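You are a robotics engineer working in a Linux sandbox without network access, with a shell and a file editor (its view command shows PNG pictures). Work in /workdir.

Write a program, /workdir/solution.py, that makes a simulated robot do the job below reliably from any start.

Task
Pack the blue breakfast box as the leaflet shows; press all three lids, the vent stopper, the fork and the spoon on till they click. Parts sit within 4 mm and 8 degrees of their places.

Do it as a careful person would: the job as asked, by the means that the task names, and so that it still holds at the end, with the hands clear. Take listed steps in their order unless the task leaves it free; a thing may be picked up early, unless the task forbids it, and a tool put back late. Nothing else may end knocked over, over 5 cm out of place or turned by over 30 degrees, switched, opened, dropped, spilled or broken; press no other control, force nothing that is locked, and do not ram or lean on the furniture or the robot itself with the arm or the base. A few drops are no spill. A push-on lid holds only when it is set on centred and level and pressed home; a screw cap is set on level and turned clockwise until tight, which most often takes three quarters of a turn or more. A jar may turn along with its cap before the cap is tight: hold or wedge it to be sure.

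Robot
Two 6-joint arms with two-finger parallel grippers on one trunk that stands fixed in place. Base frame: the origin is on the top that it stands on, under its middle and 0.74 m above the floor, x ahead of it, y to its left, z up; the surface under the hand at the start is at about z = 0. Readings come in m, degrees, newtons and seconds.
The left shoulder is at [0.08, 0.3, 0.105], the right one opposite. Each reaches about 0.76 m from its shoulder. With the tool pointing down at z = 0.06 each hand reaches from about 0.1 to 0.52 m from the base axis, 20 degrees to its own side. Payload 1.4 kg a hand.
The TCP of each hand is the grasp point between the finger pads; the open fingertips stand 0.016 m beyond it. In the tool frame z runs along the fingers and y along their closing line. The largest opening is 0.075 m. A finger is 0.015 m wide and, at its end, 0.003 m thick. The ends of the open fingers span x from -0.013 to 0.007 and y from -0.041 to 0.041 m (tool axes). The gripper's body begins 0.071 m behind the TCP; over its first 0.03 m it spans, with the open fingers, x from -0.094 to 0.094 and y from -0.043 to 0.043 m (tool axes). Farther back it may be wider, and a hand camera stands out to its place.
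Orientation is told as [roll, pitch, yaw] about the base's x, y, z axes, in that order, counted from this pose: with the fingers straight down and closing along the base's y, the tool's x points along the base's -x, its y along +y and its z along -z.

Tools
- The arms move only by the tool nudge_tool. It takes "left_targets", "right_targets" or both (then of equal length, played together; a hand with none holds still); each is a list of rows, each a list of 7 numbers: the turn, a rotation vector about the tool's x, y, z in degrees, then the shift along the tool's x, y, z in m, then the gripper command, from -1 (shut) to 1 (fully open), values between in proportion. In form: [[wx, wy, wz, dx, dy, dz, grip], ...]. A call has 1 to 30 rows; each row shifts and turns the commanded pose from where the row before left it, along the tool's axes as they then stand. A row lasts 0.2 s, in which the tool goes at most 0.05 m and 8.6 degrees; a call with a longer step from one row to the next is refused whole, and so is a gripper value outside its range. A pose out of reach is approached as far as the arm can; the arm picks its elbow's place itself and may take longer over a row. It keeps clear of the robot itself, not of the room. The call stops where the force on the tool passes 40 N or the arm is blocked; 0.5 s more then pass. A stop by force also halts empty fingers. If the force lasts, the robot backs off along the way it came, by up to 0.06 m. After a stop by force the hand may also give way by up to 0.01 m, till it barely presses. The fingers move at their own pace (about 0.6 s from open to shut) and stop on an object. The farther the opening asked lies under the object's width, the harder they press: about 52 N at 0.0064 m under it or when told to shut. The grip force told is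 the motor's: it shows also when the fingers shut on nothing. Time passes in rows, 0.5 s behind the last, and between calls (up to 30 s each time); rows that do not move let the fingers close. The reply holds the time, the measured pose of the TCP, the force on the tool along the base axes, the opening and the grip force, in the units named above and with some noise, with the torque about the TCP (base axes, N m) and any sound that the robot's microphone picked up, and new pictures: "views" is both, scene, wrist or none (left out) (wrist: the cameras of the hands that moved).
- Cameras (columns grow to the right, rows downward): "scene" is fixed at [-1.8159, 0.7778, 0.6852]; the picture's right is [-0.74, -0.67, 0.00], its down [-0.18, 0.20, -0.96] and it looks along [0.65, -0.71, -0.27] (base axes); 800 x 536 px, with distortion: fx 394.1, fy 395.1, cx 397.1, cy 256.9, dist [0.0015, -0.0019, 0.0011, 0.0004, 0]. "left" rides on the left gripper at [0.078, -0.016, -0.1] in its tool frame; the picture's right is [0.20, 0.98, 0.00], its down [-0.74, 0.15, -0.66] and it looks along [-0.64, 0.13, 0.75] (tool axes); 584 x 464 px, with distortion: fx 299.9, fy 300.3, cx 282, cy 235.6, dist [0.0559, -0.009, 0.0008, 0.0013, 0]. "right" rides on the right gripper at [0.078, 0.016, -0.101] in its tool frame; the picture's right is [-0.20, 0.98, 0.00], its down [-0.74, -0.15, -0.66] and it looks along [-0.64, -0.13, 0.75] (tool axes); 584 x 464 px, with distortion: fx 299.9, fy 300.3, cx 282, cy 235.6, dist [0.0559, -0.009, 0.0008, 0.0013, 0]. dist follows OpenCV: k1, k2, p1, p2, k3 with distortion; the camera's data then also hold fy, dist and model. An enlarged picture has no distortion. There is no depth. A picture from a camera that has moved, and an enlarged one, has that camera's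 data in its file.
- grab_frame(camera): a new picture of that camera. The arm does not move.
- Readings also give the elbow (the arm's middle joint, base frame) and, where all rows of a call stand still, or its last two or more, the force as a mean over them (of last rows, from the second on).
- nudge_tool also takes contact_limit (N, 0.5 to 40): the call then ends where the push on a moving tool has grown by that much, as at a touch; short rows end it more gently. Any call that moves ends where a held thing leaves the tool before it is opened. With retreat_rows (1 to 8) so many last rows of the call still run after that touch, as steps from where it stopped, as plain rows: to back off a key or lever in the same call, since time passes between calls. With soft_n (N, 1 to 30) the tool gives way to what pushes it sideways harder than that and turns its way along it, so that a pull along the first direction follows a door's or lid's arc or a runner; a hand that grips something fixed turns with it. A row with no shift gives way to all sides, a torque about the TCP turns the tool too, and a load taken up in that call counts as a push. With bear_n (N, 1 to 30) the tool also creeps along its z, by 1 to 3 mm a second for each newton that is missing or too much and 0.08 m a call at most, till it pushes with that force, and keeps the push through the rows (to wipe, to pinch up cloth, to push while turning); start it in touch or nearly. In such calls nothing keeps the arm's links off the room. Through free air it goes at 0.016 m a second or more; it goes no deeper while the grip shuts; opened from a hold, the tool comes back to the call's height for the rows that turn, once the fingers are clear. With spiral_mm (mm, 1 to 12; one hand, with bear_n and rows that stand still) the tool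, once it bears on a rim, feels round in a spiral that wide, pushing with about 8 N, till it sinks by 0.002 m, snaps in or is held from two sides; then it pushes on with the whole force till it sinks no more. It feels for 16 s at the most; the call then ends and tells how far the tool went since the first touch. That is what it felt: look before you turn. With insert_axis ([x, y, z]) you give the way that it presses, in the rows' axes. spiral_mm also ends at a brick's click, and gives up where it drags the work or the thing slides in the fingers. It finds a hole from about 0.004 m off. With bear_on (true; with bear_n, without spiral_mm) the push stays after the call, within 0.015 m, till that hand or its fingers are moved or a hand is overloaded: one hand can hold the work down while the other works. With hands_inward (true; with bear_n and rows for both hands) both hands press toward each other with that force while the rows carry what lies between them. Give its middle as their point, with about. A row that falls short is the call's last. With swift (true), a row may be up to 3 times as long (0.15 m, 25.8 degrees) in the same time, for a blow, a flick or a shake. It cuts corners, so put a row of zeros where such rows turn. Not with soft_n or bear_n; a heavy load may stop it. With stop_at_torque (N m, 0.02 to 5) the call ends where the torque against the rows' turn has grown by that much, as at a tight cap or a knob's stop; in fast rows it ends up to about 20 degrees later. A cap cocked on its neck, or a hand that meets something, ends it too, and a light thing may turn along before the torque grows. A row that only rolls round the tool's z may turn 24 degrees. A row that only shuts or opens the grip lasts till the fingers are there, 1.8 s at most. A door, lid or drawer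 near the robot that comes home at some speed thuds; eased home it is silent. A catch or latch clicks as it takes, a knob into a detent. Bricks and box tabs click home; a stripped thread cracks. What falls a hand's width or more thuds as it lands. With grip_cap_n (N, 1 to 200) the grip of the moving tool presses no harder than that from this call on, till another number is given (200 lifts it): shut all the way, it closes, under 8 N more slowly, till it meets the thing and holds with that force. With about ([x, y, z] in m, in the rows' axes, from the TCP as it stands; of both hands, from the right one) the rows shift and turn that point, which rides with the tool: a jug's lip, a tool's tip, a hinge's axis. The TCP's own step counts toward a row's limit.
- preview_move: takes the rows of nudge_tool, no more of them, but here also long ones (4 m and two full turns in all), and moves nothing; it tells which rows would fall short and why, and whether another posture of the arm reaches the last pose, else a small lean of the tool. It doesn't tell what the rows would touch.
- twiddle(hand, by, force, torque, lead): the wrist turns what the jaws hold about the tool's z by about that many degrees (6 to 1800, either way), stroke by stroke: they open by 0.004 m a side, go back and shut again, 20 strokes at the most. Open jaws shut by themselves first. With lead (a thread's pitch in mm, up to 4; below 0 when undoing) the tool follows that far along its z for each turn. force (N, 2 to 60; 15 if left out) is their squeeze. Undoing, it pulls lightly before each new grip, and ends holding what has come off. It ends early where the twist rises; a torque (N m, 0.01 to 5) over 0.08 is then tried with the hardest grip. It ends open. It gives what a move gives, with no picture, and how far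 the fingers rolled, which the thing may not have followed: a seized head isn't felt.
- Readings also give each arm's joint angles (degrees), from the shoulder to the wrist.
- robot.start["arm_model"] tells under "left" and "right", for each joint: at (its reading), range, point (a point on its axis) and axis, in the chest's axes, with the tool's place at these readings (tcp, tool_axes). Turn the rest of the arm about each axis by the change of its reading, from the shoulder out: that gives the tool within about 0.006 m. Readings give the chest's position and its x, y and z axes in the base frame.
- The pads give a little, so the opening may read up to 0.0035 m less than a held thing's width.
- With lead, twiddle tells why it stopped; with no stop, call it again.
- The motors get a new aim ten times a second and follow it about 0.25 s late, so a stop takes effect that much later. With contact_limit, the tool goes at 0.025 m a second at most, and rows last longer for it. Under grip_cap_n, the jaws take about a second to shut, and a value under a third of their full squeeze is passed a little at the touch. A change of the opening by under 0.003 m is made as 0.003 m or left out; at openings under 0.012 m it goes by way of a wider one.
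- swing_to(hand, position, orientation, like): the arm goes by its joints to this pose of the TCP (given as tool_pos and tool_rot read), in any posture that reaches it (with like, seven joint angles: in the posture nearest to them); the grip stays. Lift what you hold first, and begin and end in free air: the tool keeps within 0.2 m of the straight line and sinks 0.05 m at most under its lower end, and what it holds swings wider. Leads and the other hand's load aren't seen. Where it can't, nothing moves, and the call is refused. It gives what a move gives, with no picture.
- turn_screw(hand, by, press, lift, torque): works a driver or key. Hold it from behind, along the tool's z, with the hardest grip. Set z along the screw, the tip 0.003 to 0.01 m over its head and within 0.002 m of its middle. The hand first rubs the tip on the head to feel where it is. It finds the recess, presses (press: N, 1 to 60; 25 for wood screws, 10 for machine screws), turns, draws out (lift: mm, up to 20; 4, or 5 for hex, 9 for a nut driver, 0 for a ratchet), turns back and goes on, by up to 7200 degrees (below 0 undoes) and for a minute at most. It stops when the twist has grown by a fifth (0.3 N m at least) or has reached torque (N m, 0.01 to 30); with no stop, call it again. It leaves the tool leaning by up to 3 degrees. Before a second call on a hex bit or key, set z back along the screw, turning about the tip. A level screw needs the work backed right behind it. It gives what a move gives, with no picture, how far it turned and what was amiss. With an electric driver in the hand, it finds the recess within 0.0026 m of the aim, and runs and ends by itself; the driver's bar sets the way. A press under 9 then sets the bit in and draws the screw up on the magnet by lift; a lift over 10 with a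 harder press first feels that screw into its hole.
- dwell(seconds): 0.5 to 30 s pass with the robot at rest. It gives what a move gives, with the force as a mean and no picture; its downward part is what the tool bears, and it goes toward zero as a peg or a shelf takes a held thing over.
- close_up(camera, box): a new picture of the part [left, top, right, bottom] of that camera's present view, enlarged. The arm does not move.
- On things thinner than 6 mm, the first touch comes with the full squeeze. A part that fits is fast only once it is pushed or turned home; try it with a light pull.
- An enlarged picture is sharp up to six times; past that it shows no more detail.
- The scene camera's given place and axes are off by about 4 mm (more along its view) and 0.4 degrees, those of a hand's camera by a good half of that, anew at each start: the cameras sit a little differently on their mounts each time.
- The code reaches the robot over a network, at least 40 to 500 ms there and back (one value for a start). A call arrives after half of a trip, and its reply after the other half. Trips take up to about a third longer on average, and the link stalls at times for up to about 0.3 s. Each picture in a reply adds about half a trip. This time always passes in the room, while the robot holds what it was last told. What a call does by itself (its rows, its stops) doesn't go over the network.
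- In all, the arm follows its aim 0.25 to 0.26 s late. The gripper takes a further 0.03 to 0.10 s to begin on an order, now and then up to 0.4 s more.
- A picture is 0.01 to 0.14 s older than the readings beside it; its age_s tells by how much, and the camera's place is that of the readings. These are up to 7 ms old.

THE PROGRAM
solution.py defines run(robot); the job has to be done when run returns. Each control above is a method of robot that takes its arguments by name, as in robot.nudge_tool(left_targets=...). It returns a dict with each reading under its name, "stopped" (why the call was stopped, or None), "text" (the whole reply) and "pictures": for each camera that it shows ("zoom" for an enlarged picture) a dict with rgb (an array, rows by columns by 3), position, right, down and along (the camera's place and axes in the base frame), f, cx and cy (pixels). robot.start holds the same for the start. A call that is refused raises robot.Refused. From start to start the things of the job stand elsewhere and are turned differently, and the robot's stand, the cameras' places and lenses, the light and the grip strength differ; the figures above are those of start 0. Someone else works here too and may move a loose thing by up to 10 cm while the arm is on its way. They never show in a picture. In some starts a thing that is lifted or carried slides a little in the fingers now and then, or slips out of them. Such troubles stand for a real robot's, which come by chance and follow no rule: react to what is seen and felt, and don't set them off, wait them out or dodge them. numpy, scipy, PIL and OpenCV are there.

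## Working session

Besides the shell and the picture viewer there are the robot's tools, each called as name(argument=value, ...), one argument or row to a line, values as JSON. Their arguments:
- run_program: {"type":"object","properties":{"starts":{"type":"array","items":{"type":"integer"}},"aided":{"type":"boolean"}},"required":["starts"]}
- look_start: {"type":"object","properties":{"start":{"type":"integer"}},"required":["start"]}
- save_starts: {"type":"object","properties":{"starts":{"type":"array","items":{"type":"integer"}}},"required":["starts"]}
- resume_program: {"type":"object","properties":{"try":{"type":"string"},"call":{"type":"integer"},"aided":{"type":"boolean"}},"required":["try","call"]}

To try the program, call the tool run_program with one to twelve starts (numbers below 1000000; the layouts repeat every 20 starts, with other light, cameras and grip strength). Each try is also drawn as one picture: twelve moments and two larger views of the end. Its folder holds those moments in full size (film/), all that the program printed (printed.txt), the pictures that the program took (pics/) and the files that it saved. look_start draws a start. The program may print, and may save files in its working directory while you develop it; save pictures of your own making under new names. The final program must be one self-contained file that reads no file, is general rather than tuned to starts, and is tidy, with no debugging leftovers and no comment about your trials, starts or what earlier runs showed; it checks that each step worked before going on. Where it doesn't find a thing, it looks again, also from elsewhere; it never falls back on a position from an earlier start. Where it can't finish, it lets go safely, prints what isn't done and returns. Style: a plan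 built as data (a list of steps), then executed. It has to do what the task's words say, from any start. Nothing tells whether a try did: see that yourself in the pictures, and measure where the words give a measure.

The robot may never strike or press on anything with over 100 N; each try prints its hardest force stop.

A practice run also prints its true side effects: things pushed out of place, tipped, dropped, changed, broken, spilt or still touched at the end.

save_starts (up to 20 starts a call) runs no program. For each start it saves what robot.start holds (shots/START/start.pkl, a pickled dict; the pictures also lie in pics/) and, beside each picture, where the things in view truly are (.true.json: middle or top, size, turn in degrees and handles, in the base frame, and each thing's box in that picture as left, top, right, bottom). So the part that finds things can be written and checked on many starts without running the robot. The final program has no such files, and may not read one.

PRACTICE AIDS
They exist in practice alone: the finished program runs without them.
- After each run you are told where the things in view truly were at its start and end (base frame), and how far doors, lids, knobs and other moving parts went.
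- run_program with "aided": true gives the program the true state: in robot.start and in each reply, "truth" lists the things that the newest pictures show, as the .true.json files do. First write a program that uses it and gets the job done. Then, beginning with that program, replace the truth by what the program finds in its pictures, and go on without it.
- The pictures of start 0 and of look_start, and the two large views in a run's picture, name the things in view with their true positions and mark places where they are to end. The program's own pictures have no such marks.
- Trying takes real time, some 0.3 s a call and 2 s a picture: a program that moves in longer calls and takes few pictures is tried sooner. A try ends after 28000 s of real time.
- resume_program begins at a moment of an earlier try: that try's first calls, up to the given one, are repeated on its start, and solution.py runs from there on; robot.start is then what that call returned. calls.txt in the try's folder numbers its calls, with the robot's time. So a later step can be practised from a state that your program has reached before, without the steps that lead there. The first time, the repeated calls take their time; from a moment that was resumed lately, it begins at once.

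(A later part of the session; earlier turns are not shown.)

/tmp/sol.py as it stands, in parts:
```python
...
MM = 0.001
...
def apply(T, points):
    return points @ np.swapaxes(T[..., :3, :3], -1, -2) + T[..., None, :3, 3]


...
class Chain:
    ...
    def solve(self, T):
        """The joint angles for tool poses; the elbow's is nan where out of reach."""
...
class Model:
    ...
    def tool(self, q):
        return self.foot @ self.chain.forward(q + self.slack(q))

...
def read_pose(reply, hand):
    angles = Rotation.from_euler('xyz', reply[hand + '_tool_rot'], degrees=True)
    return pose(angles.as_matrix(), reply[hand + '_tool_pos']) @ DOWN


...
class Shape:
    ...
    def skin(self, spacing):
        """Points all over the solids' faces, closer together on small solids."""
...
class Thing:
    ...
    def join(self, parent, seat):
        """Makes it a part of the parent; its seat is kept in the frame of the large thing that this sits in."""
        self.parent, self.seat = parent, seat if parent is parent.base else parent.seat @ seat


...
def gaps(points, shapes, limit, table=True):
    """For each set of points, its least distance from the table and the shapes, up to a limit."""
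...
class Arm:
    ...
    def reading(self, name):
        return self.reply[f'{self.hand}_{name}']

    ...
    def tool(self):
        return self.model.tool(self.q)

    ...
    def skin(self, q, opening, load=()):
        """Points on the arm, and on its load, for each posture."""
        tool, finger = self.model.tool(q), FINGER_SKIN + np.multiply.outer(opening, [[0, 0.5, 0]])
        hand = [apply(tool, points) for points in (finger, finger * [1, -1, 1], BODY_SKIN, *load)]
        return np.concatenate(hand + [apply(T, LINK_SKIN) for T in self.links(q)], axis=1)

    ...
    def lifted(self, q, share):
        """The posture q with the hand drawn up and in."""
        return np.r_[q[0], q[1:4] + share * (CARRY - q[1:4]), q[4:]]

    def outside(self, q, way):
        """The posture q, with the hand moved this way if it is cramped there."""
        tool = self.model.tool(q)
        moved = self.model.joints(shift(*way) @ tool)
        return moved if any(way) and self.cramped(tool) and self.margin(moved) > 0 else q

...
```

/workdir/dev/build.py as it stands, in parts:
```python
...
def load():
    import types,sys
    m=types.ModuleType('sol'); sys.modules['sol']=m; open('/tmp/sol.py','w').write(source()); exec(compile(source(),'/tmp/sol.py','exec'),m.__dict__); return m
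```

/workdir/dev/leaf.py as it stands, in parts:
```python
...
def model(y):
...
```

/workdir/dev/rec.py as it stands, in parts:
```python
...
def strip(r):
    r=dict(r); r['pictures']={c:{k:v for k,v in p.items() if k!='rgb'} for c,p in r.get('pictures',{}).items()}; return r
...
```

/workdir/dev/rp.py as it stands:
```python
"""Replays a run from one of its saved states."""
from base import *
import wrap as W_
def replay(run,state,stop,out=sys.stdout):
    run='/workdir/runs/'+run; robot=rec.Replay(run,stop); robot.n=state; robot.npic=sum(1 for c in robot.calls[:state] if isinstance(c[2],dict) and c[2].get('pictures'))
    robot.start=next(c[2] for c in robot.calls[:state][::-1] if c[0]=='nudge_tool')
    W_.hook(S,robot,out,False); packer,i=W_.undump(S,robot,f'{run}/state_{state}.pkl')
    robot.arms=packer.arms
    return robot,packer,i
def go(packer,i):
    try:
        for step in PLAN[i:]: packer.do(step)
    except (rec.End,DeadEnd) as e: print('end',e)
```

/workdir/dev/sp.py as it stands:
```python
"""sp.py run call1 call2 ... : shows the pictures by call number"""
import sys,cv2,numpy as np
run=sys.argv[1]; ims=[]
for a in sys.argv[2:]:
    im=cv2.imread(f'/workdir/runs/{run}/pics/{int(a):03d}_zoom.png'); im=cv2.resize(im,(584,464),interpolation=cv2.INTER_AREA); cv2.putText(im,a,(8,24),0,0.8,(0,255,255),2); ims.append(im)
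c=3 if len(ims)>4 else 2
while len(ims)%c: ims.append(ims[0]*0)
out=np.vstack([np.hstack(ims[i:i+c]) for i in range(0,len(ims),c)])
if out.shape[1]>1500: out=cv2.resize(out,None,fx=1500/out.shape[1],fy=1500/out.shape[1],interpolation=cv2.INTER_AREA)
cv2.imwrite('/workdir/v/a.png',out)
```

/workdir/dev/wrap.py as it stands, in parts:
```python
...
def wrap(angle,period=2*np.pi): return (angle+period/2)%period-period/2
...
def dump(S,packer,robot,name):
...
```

View /workdir/v/b.png

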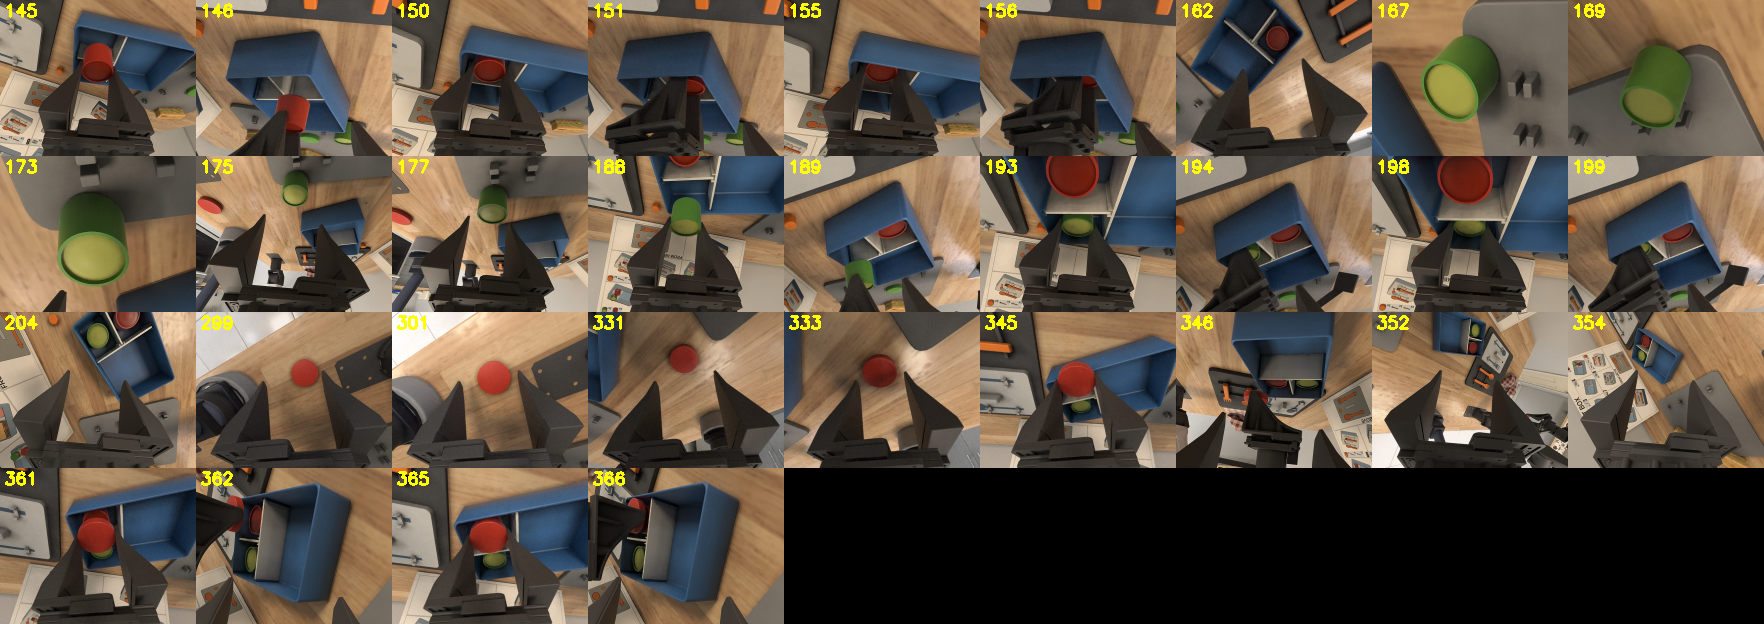

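```bash
cd /workdir; ./py sp.py 160_start584 204 301 331 333 345 354; ./py - <<'EOF'
import json,numpy as np,textwrap
r='/workdir/runs/160_start584'
L=[l.split() for l in open(r+'/calls.txt') if l.strip()]
t=[float(l[1]) for l in L]; d=np.diff([0]+t); s=''
for l,x in list(zip(L,d))[198:362]:
    s+=f' [P{l[0]}]' if l[3]=='close_up' else f' {x:.1f}' if l[3]=='nudge_tool' else ' v'
print('\n'.join(textwrap.wrap(s,200)))
for n in (204,299,301,331,333,345):
    j=json.load(open(f'{r}/pics/{n}_zoom.json')); print(n,np.round(np.array(j['position'])*1000),np.round(j['along'],2))
EOF
grep -A62 "carry red pot lid" runs/158_start564/log.txt | grep -v allows | grep -n "" | sed -n 1,5p | cut -c1-140; awk '/carry red pot lid.*relay/{f=1} f' runs/158_start564/log.txt | grep -v allows | head -48 | cut -c1-130
```

```text
 v v v v v v v v v v v v v v v 4.3 v v v v v v v v v v v v v v v v v v v v v v v v v v v v v v v v v v v v v v v v v v v v v v v v v v v 6.4 [P267] 1.9 [P269] 1.2 1.2 1.7 0.9 1.8 v v v v v v v v v v v
v 6.6 6.8 2.8 2.5 1.0 1.0 1.8 v v 1.6 [P297] 1.9 [P299] 1.1 1.0 1.6 0.8 1.8 v 6.6 3.0 8.1 0.8 [P310] [P311] 1.5 6.8 2.2 3.5 [P316] 6.1 [P318] 5.4 7.0 2.0 5.1 0.8 [P324] [P325] 1.4 1.3 [P328] [P329]
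1.0 0.9 1.2 [P333] [P334] 1.2 1.0 1.0 1.0 1.1 1.1 1.0 1.0 1.1 1.2 3.6 4.5 [P347] 5.7 3.3 [P350] 1.9 [P352] 1.1 1.0 1.5 0.9 1.8 5.6 6.8 0.8 [P361] [P362]
204 [382.  -2. 260.] [ 0.06  0.42 -0.9 ]
299 [ -9. 163. 204.] [ 0.24 -0.28 -0.93]
301 [ -2. 175. 165.] [ 0.24 -0.29 -0.93]
331 [ 264. -118.  180.] [-0.47  0.47 -0.75]
333 [ 265. -118.  138.] [-0.47  0.47 -0.75]
345 [229. -35. 195.] [ 0.64 -0.   -0.77]
1:#272/58 carry red pot lid ('left', 9.7, '', 10, 10)
2:   .275 l n33  [ 34.5 165.1  77.7] F [0. 0. 0.] w75.1 g0  
3:#276/59 sight red pot lid [-0.1 0.0 -0.1 0.3 -1.4 0.5] m0.97 s236
4:   .277 l n6 grip=200 [ 37.3 164.   35.7] F [-2. -1.  0.] w50.9 g0  
5:#278/60 sight red pot lid [-0.0 -0.0 -0.2 0.1 -0.5 0.2] m1.00 s219
#378/60 carry red pot lid ('right', 7.7, 'relay', 20, 20)
   .380 r n29  [ 20.8 129.2  81.6] F [0. 1. 1.] w75.1 g0  
#381/61 sight red pot lid [0.0 -0.0 -0.0 0.9 2.6 0.0] m0.99 s301
   .382 r n6 grip=200 [ 22.6 137.6  41.3] F [-1. -4. -0.] w75.1 g0  
#383/62 sight red pot lid [0.0 -0.0 -0.1 -0.4 0.1 0.1] m0.97 s286
   .384 r n2 cont=15 [ 21.5 135.9  36. ] F [0. 2. 1.] w75.1 g0  
   .385 r n3 cont=15 [ 21.6 135.6  26.7] F [0. 0. 2.] w75.1 g0  
#385/62 down 1.25 [-0.2 0.0 -0.1 0.4 0.1 -1.2] [-2.6 -9.6  0. ]
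   .386 r n1  [ 20.9 135.3  27.1] F [0. 1. 2.] w46.8 g57  
   .387 r n1  [ 20.9 135.3  27.1] F [0. 2. 1.] w46.8 g56  
   .388 r n6  [ 22.2 135.4  84.6] F [-0. -1. -1.] w46.8 g56  
   .402 r n26  [140.2  -5.5  70.4] F [3. 3. 0.] w46.8 g56  
   .403 r n9 cont=15 [138.5  -7.6  27.4] F [ 0. -0.  0.] w46.8 g56  
   .404 r n1 cont=15 [139.1  -8.1  23.7] F [-0.  0.  0.] w46.8 g56  
   .405 r n1  [139.   -8.1  23.2] F [ 0. -0.  0.] w60.8 g0  
   .406 r n5  [138.6  -8.9  84.6] F [ 1. -0. -3.] w60.8 g0  
#407/62 carry red pot lid ('right', 1.3, '', 0, 0)
   .420 r n28  [134.6  -4.1  80.7] F [0. 1. 0.] w74.9 g0  
#421/63 sight red pot lid [0.0 -0.0 -0.1 -1.2 -0.1 -0.1] m0.96 s254
   .422 r n6 grip=200 [132.2 -10.8  38.9] F [-1.  1.  1.] w60.8 g0  
#423/64 sight red pot lid [0.0 -0.1 -0.2 0.5 -0.3 0.1] m0.97 s235
   .424 r n2 cont=15 [132.5  -6.8  33.4] F [-0. -1.  1.] w60.8 g0  
   .425 r n3 cont=15 [132.1  -7.5  20.7] F [ 0. -0.  2.] w60.8 g0  
#425/64 down -0.971 [-0.2 -0.1 -0.2 0.0 0.3 1.0] [0. 0. 0.]
   .426 r n1  [131.7  -7.4  19.9] F [-0. -0.  0.] w46.8 g56  
   .427 r n1  [131.7  -7.4  19.9] F [-1. -0.  1.] w46.8 g56  
   .428 r n6  [133.1  -7.1  78.5] F [-1.  0. -2.] w46.8 g56  
   .432 r n17  [306.  -37.1  92.9] F [-3. -4. -2.] w46.8 g56  
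   .433 l n15  [310.1 183.8 178.5] F [0. 1. 0.] w75.1 g0  
   .434 r n1  [306.3 -36.9  93. ] F [-2. -1. -0.] w46.8 g56  
#435/65 sight box [0.1 0.0 0.1 1.6 0.3 -0.5] m0.95 s380
#436/66 watcher box [0.1 -0.2 0.5 3.7 1.4 -0.8] m0.81 s523 m0.80 s526 m0.80 s528 m0.80 s526 m0.81 s523 m0.80 s526 m0.80 s526 m0.80
#436/66 held red pot lid [-0.2 0.5 0.0 0.4 -0.2 -0.4] m0.97 s255
#436/66 sight box [0.0 -0.0 -0.0 0.1 0.0 -0.2] m0.88 s894
#436/66 sight red pot [0.0 0.0 0.0 0.0 -0.0 0.6] m0.91 s88
#436/66 onto est(57.9 -31.9 22.7 0.0)
#436/66 at est(58.8 -35.3 80.2 0.0)
   .437 r n3 cont=15 [308.6 -34.2  79. ] F [2. 0. 1.] w46.8 g56  
   .438 r n3 cont=15 [308.8 -35.7  67.6] F [1. 2. 1.] w46.8 g56  
#439/67 sight box [0.0 -0.0 -0.1 0.3 0.3 0.1] m0.70 s424
#440/68 watcher box [0.0 -0.2 0.3 4.0 1.3 -1.0] m0.81 s543 m0.79 s543 m0.81 s543 m0.79 s543 m0.80 s539 m0.79 s542 m0.79 s543 m0.81
#440/68 held red pot lid [0.0 -0.9 0.0 0.4 0.2 -0.0] m0.94 s238
#440/68 sight box [0.0 -0.0 -0.0 -0.0 0.0 0.1] m0.76 s963
#440/68 sight red pot [-0.0 0.0 -0.0 0.1 -0.1 -0.0] m0.86 s20
#440/68 onto est(58.0 -31.9 22.7 0.0)
#440/68 at est(58.7 -32.7 54.7 0.0)
   .441 r n1 cont=15 [309.7 -34.6  64.9] F [-3. -3. -0.] w46.8 g56  
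   .442 r n1 cont=15 [309.7 -34.9  61.4] F [-1. -1.  1.] w46.8 g56  
```

View /workdir/v/a.png

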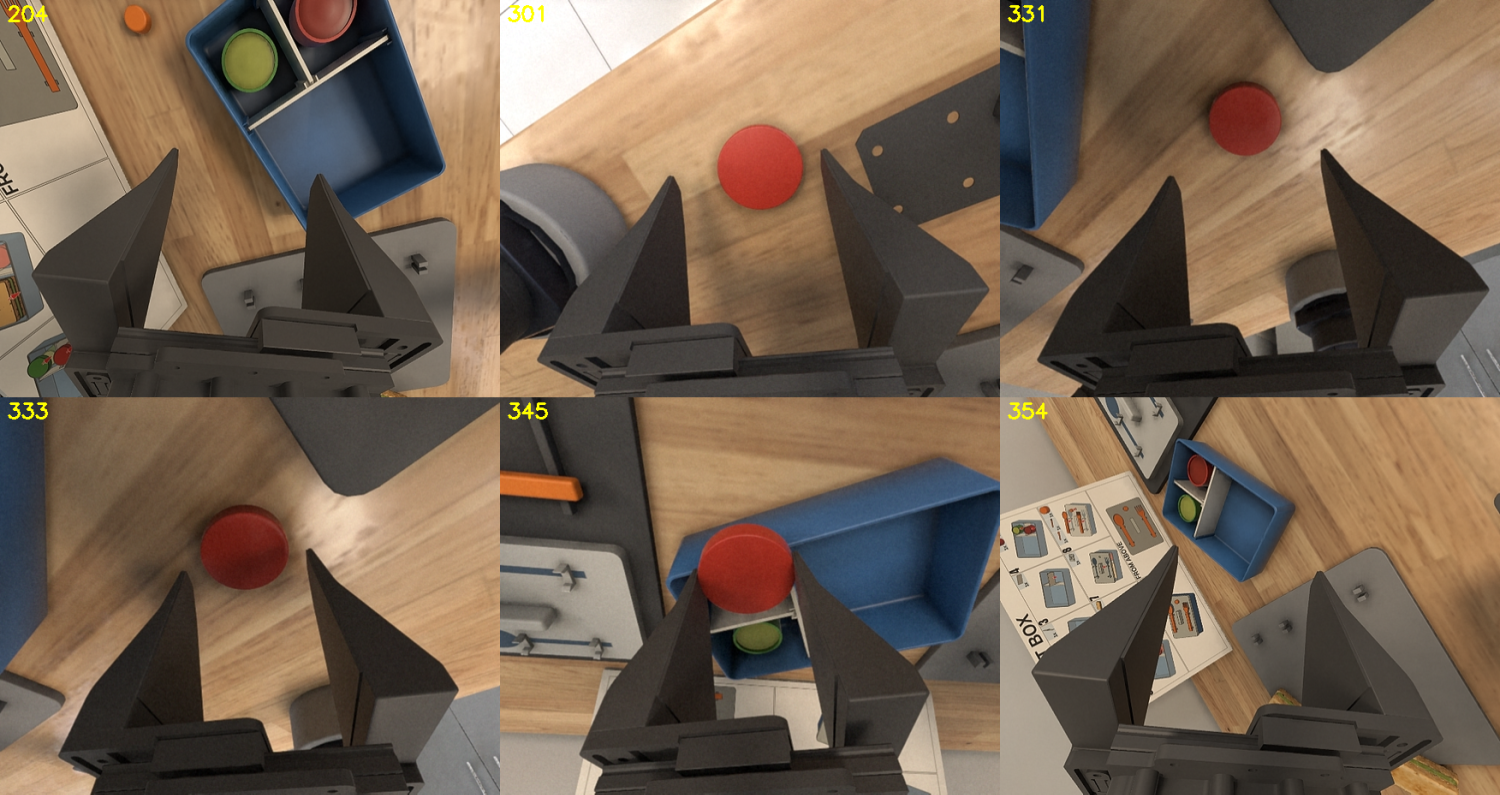

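```bash
cd /workdir; grep -h "the box is not where it was" -A8 runs/1[2-5]*_start*/log.txt | grep -c "setback the box is"; grep -l "the box is not where it was" runs/1[2-5]*_start*/log.txt; ./py - <<'EOF'
import json,cv2,numpy as np
from scipy.optimize import least_squares
from scipy.spatial.transform import Rotation as Ro
r='/workdir/runs/160_start584'; n=331
j=json.load(open(f'{r}/pics/{n}_zoom.json')); im=cv2.imread(f'{r}/pics/{n}_zoom.png'); k=im.shape[1]/500
R=np.array([j['right'],j['down'],j['along']]); p=np.array(j['position'])*1000
def px(P,x):
    l=Ro.from_rotvec(x[:3]).apply((np.array(P,float)-p-x[3:])@R.T); return l[...,:2]/l[...,2:]*j['f']+[j['cx'],j['cy']]
W=[(198.4,-109.4,10),(198.4,189.4,10)]; U=np.array([(330,70),(83,267)])*k
x=least_squares(lambda x:np.r_[(px(W,x)-U).ravel(),x[:3]*10,x[3:]/5],np.zeros(6)).x; print(np.degrees(x[:3]),x[3:])
for (cx,cy,a),col in (((322,31,-73),(0,255,255)),((353,23,-67),(255,0,255))):
    c,s=np.cos(np.radians(a)),np.sin(np.radians(a))
    for z in (0,56):
        P=[(cx+c*u-s*v,cy+s*u+c*v,z) for u,v in ((95,-61),(-95,-61),(-95,61))]
        cv2.polylines(im,[px(P,x).astype(np.int32)],False,col,1)
cv2.imwrite('/workdir/v/b.png',cv2.resize(im,None,fx=1.5,fy=1.5))
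EOF
```

```text
1
runs/150_start517/log.txt
[ 0.13097566 -1.53057918  5.17622523] [-2.60998223 12.93086486 -7.76840209]
```

View /workdir/v/b.png

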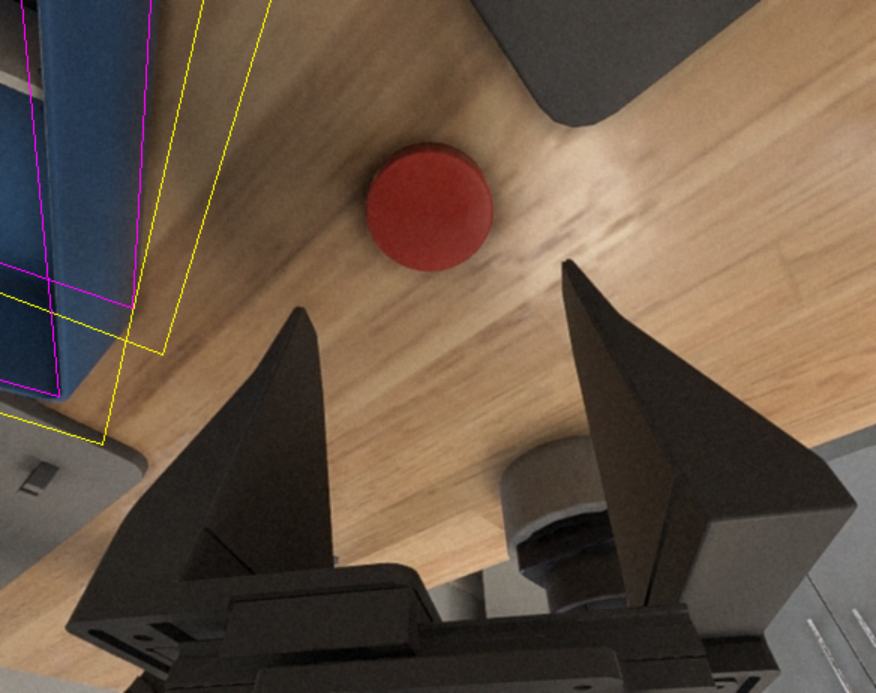

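```bash
cd /workdir; cmp solution.py dev/standalone_158.py && sed -n 284,292p runs/160_start584/calls.txt; cat > solution.py <<'EOF'
def run(robot):
    for hand in ('left', 'right'):
        print(hand, robot.start.get(hand + '_tool_pos'), robot.start.get(hand + '_tool_rot'), robot.start.get(hand + '_joint angles'))
    print(robot.start.get('text', '')[:900])
EOF
```

```text
284 400.7 s preview_move
285 401.1 s preview_move
286 401.6 s preview_move
287 408.2 s nudge_tool
288 415.0 s nudge_tool
289 417.8 s nudge_tool
290 420.3 s nudge_tool
291 421.3 s nudge_tool
292 422.3 s nudge_tool
```

resume_program(
  try="160_start584",
  call=287,
)

```text
start 584: the program ran to its end; ended at 408 s after 0 calls; force stops 0; side effects: lunch red lid is still touched; picture: runs/161_start584/film.png
truly, at the start (base frame, m): blue breakfast box middle [0.322, 0.031, 0.028], turned -73.0 degrees; long divider middle [0.404, 0.228, 0.033], turned -90.0 degrees; green dip pot middle [0.233, 0.189, 0.028], turned -86.0 degrees; toasted sandwich middle [0.451, 0.381, 0.026], turned -62.0 degrees; toasted sandwich middle [0.306, 0.483, 0.026], turned -41.0 degrees; green pot lid middle [0.314, 0.31, 0.015], turned -90.0 degrees; box lid middle [0.404, -0.225, 0.026], turned -90.0 degrees; orange vent stopper middle [0.446, -0.073, 0.009], turned -44.0 degrees; grey packing board middle [0.344, 0.335, 0.013], turned -90.0 degrees; black packing board middle [0.344, -0.255, 0.009], turned -90.0 degrees; napkin middle [0.326, -0.52, 0.024], its own corners [[0.333, -0.535, 0.001], [0.389, -0.601, 0.005], [0.402, -0.529, 0.031], [0.207, -0.433, 0.003]], 23% lying open; leaflet middle [0.617, 0.02, 0.133], turned -91.0 degrees; blue cooling board middle [0.384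, -0.27, -0.264], turned -90.0 degrees
truly, at the end (base frame, m): blue breakfast box middle [0.322, 0.03, 0.028], turned -73.0 degrees; long divider middle [0.328, 0.009, 0.027], turned -73.0 degrees; short divider middle [0.338, -0.024, 0.027], turned -73.0 degrees; green dip pot middle [0.368, -0.018, 0.022], turned 23.0 degrees; red dip pot middle [0.309, -0.035, 0.022], turned -174.0 degrees; toasted sandwich middle [0.451, 0.381, 0.026], turned -62.0 degrees; toasted sandwich middle [0.306, 0.483, 0.026], turned -41.0 degrees; green pot lid middle [0.314, 0.31, 0.015], turned -90.0 degrees; red pot lid middle [0.2, 0.048, 0.062], turned -151.0 degrees; box lid middle [0.404, -0.225, 0.026], turned -90.0 degrees; orange vent stopper middle [0.446, -0.073, 0.009], turned -44.0 degrees; grey packing board middle [0.344, 0.335, 0.013], turned -90.0 degrees; black packing board middle [0.344, -0.255, 0.009], turned -90.0 degrees; leaflet middle [0.617, 0.02, 0.133], turned -91.0 degrees
left [0.1651, 0.5283, 0.2199] [-0.1, -13.6, 65.8] [-65.4, -3.5, 0.0, 85.0, 84.8, 90.0, 0.4]
right [0.1988, 0.0426, 0.0796] [3.2, 5.9, 38.2] [62.7, 35.3, 0.0, 69.9, 78.8, 84.6, 24.5]
t: 408.2
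left_tool_pos: [0.1651, 0.5283, 0.2199]
left_tool_rot: [-0.1, -13.6, 65.8]
left_ft_force: [0.5, 1.1, -0.3]
left_torque: [0.05, -0.01, 0.02]
left_width: 0.0746
left_gripper_force: 0.0
left_joint angles: [-65.4, -3.5, 0.0, 85.0, 84.8, 90.0, 0.4]
left_elbow: [0.062, 0.3039, 0.369]
right_tool_pos: [0.1988, 0.0426, 0.0796]
right_tool_rot: [3.2, 5.9, 38.2]
right_ft_force: [1.5, 4.5, 0.0]
right_torque: [0.0, 0.03, -0.03]
right_width: 0.0473
right_gripper_force: 56.2
right_joint angles: [62.7, 35.3, 0.0, 69.9, 78.8, 84.6, 24.5]
right_elbow: [0.1392, -0.1469, 0.3201]
right joints allow a turn about the tool's z of: [90.0, -150.0]
chest position: [0.0, 0.0001, 0.1051]
chest axes: [[1.0, 0.0, 0.0], [0.0, 1.0, 0.0], [0.0, 0.0, 1.0]]
```

resume_program(
  try="160_start584",
  call=289,
)

```text
start 584: the program ran to its end; ended at 418 s after 0 calls; force stops 0; side effects: lunch red lid is still touched; picture: runs/162_start584/film.png
truly, at the start (base frame, m): blue breakfast box middle [0.322, 0.031, 0.028], turned -73.0 degrees; long divider middle [0.404, 0.228, 0.033], turned -90.0 degrees; green dip pot middle [0.233, 0.189, 0.028], turned -86.0 degrees; toasted sandwich middle [0.451, 0.381, 0.026], turned -62.0 degrees; toasted sandwich middle [0.306, 0.483, 0.026], turned -41.0 degrees; green pot lid middle [0.314, 0.31, 0.015], turned -90.0 degrees; box lid middle [0.404, -0.225, 0.026], turned -90.0 degrees; orange vent stopper middle [0.446, -0.073, 0.009], turned -44.0 degrees; grey packing board middle [0.344, 0.335, 0.013], turned -90.0 degrees; black packing board middle [0.344, -0.255, 0.009], turned -90.0 degrees; napkin middle [0.326, -0.52, 0.024], its own corners [[0.333, -0.535, 0.001], [0.389, -0.601, 0.005], [0.402, -0.529,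 0.031], [0.207, -0.433, 0.003]], 23% lying open; leaflet middle [0.617, 0.02, 0.133], turned -91.0 degrees; blue cooling board middle [0.384, -0.27, -0.264], turned -90.0 degrees
truly, at the end (base frame, m): blue breakfast box middle [0.351, 0.026, 0.028], turned -67.0 degrees; long divider middle [0.359, 0.006, 0.027], turned -67.0 degrees; short divider middle [0.373, -0.026, 0.027], turned -66.0 degrees; red dip pot middle [0.344, -0.04, 0.022], turned -168.0 degrees; toasted sandwich middle [0.451, 0.381, 0.026], turned -62.0 degrees; toasted sandwich middle [0.306, 0.483, 0.026], turned -41.0 degrees; green pot lid middle [0.314, 0.31, 0.015], turned -90.0 degrees; red pot lid middle [0.209, -0.052, 0.049], turned -57.0 degrees; box lid middle [0.404, -0.225, 0.026], turned -90.0 degrees; black packing board middle [0.344, -0.255, 0.009], turned -90.0 degrees; grey packing board middle [0.344, 0.335, 0.013], turned -90.0 degrees; leaflet middle [0.617, 0.02, 0.133], turned -91.0 degrees; blue cooling board middle [0.384, -0.27, -0.264], turned -90.0 degrees
left [0.1651, 0.5283, 0.22] [-0.1, -13.6, 65.8] [-65.4, -3.5, 0.0, 85.0, 84.8, 90.0, 0.4]
right [0.2063, -0.0607, 0.0653] [-0.7, 19.9, 130.3] [75.5, 17.1, 0.0, 104.7, 69.4, 106.6, -53.3]
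t: 417.8
left_tool_pos: [0.1651, 0.5283, 0.22]
left_tool_rot: [-0.1, -13.6, 65.8]
left_ft_force: [0.4, 1.0, -0.4]
left_torque: [0.05, -0.01, 0.02]
left_width: 0.0746
left_gripper_force: 0.0
left_joint angles: [-65.4, -3.5, 0.0, 85.0, 84.8, 90.0, 0.4]
left_elbow: [0.062, 0.3039, 0.369]
right_tool_pos: [0.2063, -0.0607, 0.0653]
right_tool_rot: [-0.7, 19.9, 130.3]
right_ft_force: [0.3, 3.5, -0.8]
right_torque: [-0.02, 0.0, 0.05]
right_width: 0.0473
right_gripper_force: 56.2
right_joint angles: [75.5, 17.1, 0.0, 104.7, 69.4, 106.6, -53.3]
right_elbow: [0.0852, -0.2049, 0.3571]
right joints allow a turn about the tool's z of: [180.0, -60.0]
chest position: [0.0, 0.0001, 0.1051]
chest axes: [[1.0, 0.0, 0.0], [0.0, 1.0, 0.0], [0.0, 0.0, 1.0]]
```

```bash
cd /workdir; cp dev/standalone_158.py solution.py; for r in $(ls -d runs/16[1-9]_*); do echo $r; cut -c1-400 $r/printed.txt | head -12; done
```

```text
runs/161_start584
left [0.1651, 0.5283, 0.2199] [-0.1, -13.6, 65.8] [-65.4, -3.5, 0.0, 85.0, 84.8, 90.0, 0.4]
right [0.1988, 0.0426, 0.0796] [3.2, 5.9, 38.2] [62.7, 35.3, 0.0, 69.9, 78.8, 84.6, 24.5]
t: 408.2
left_tool_pos: [0.1651, 0.5283, 0.2199]
left_tool_rot: [-0.1, -13.6, 65.8]
left_ft_force: [0.5, 1.1, -0.3]
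left_torque: [0.05, -0.01, 0.02]
left_width: 0.0746
left_gripper_force: 0.0
left_joint angles: [-65.4, -3.5, 0.0, 85.0, 84.8, 90.0, 0.4]
left_elbow: [0.062, 0.3039, 0.369]
right_tool_pos: [0.1988, 0.0426, 0.0796]
runs/162_start584
left [0.1651, 0.5283, 0.22] [-0.1, -13.6, 65.8] [-65.4, -3.5, 0.0, 85.0, 84.8, 90.0, 0.4]
right [0.2063, -0.0607, 0.0653] [-0.7, 19.9, 130.3] [75.5, 17.1, 0.0, 104.7, 69.4, 106.6, -53.3]
t: 417.8
left_tool_pos: [0.1651, 0.5283, 0.22]
left_tool_rot: [-0.1, -13.6, 65.8]
left_ft_force: [0.4, 1.0, -0.4]
left_torque: [0.05, -0.01, 0.02]
left_width: 0.0746
left_gripper_force: 0.0
left_joint angles: [-65.4, -3.5, 0.0, 85.0, 84.8, 90.0, 0.4]
left_elbow: [0.062, 0.3039, 0.369]
right_tool_pos: [0.2063, -0.0607, 0.0653]
```

```bash
cd /workdir; ls runs/158_start564/state*; grep -n "def read_pose" -A8 src/*.py; cat > dev/t584.py <<'EOF'
from rp import *
import io
robot,packer,i=replay('158_start564',int(sys.argv[1]),400,io.StringIO())
arm=packer.arms[1]; orig=arm.route
def route(goal,shapes):
    if not arm.held: return orig(goal,shapes)
    goal=arm.model.chain.solve(read_pose({'right_tool_pos':[0.2063,-0.0607,0.0653],'right_tool_rot':[-0.7,19.9,130.3]},'right'))
    pickle.dump((arm.q,goal),open('/tmp/r584.pkl','wb'))
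    self=arm; load=[apply(self.in_hand,self.held.kind.shape.skin(10*MM))]; start,pace=self.q,0.05; opening=self.reading('width'); seen=[]
    for way,lift in product([(0,0,0),(0.12,0,0.02),(0.06,0,0.12)],(0,0.1,0.2,0.35,0.6,1)):
        first,last=self.outside(start,way),self.outside(goal,way)
        corners=[start,first,self.lifted(first,lift),self.lifted(last,lift),last,goal]
        path=np.vstack([np.linspace(a,b,int(np.abs(b-a).max()/pace)+2)[1:] for a,b in zip(corners,corners[1:]) if (a!=b).any()])
        room=gaps(self.skin(np.vstack([start,path]),opening,load),shapes,30*MM); steps=np.arange(len(room))
        wanted=np.minimum(np.minimum(room[0]+4*MM*steps,room[-1]+4*MM*steps[::-1]),28*MM)
        k=(room-wanted).argmin()
        print(way,lift,len(path),'spare %.1f'%((room-wanted).min()*1000+3),'least %.1f ends %.1f %.1f'%(room.min()*1000,room[0]*1000,room[-1]*1000),'at',k,self.model.tool(np.vstack([start,path])[k])[:3,3]*1000,(first!=start).any(),(last!=goal).any())
    raise rec.End()
arm.route=route
go(packer,i)
EOF
s=$(ls runs/158_start564/state_* | sed 's/.*state_//;s/.pkl//' | sort -n | awk '$1<272' | tail -1); echo $s; time ./py t584.py $s; awk '/^#388\/|^#389\/|^#39[0-9]\/|^#40[01]\//' runs/158_start564/log.txt | cut -c1-200
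```

```text
runs/158_start564/state_103.pkl
runs/158_start564/state_133.pkl
runs/158_start564/state_163.pkl
runs/158_start564/state_34.pkl
runs/158_start564/state_454.pkl
runs/158_start564/state_491.pkl
runs/158_start564/state_522.pkl
runs/158_start564/state_553.pkl
runs/158_start564/state_555.pkl
runs/158_start564/state_557.pkl
runs/158_start564/state_559.pkl
runs/158_start564/state_598.pkl
runs/158_start564/state_637.pkl
runs/158_start564/state_670.pkl
runs/158_start564/state_70.pkl
src/b_chain.py:110:def read_pose(reply, hand):
src/b_chain.py-111-    angles = Rotation.from_euler('xyz', reply[hand + '_tool_rot'], degrees=True)
src/b_chain.py-112-    return pose(angles.as_matrix(), reply[hand + '_tool_pos']) @ DOWN
src/b_chain.py-113-
src/b_chain.py-114-
src/b_chain.py-115-def camera_pose(picture):
src/b_chain.py-116-    u, _, v = np.linalg.svd(np.c_[picture['right'], picture['down'], picture['along']])
src/b_chain.py-117-    return pose(u @ v, picture['position'])
163
(0, 0, 0) 0 55 spare -63.9 least -38.9 ends 23.8 27.2 at 23 [97.9 35.4 53.3] False False
(0, 0, 0) 0.1 59 spare -66.8 least -41.8 ends 23.8 27.2 at 21 [81.6 43.3 78. ] False False
(0, 0, 0) 0.2 62 spare -66.5 least -41.5 ends 23.8 27.2 at 14 [ 51.6  68.5 110.9] False False
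(0, 0, 0) 0.35 67 spare -67.9 least -42.9 ends 23.8 27.2 at 13 [ 37.4  61.1 147.6] False False
(0, 0, 0) 0.6 74 spare -67.5 least -42.5 ends 23.8 27.2 at 23 [ 44.9  -1.3 178.5] False False
(0, 0, 0) 1 86 spare -68.2 least -43.2 ends 23.8 27.2 at 12 [ 15.1  20.2 209.6] False False
(0.12, 0, 0.02) 0 71 spare -26.7 least -1.7 ends 23.8 27.2 at 42 [261.8  -2.2  71.8] True True
(0.12, 0, 0.02) 0.1 76 spare -26.1 least -1.1 ends 23.8 27.2 at 73 [270.9 -47.4  72.8] True True
(0.12, 0, 0.02) 0.2 79 spare -26.1 least -1.1 ends 23.8 27.2 at 76 [270.9 -47.4  72.8] True True
(0.12, 0, 0.02) 0.35 85 spare -26.1 least -1.1 ends 23.8 27.2 at 82 [270.9 -47.4  72.8] True True
(0.12, 0, 0.02) 0.6 93 spare -40.6 least -15.6 ends 23.8 27.2 at 21 [105.6  30.5 215.9] True True
(0.12, 0, 0.02) 1 108 spare -53.7 least -28.7 ends 23.8 27.2 at 28 [ 75.3 -35.8 237.7] True True
(0.06, 0, 0.12) 0 55 spare -63.9 least -38.9 ends 23.8 27.2 at 23 [97.9 35.4 53.3] False False
(0.06, 0, 0.12) 0.1 59 spare -66.8 least -41.8 ends 23.8 27.2 at 21 [81.6 43.3 78. ] False False
(0.06, 0, 0.12) 0.2 62 spare -66.5 least -41.5 ends 23.8 27.2 at 14 [ 51.6  68.5 110.9] False False
(0.06, 0, 0.12) 0.35 67 spare -67.9 least -42.9 ends 23.8 27.2 at 13 [ 37.4  61.1 147.6] False False
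(0.06, 0, 0.12) 0.6 74 spare -67.5 least -42.5 ends 23.8 27.2 at 23 [ 44.9  -1.3 178.5] False False
(0.06, 0, 0.12) 1 86 spare -68.2 least -43.2 ends 23.8 27.2 at 12 [ 15.1  20.2 209.6] False False
end 
#389/62 allows right [139.5  -7.3  68.3] None
#390/62 allows right [139.5  -7.3  68.3] None
#391/62 allows right [139.5  -7.3  68.3] None
#392/62 allows right [139.5  -7.3  68.3] None
#393/62 allows right [139.5  -7.3  68.3] None
#394/62 allows right [139.5  -7.3  68.3] None
#395/62 allows right [139.5  -7.3  68.3] None
#396/62 allows right [139.5  -7.3  68.3] None
#397/62 allows right [139.5  -7.3  68.3] None
#398/62 allows right [139.5  -7.3  68.3] None
#399/62 allows right [139.5  -7.3  68.3] None
#400/62 allows right [139.5  -7.3  68.3] None
#401/62 allows right [139.5  -7.3  68.3] None
real	0m28.046s
user	0m27.653s
sys	0m0.308s
```

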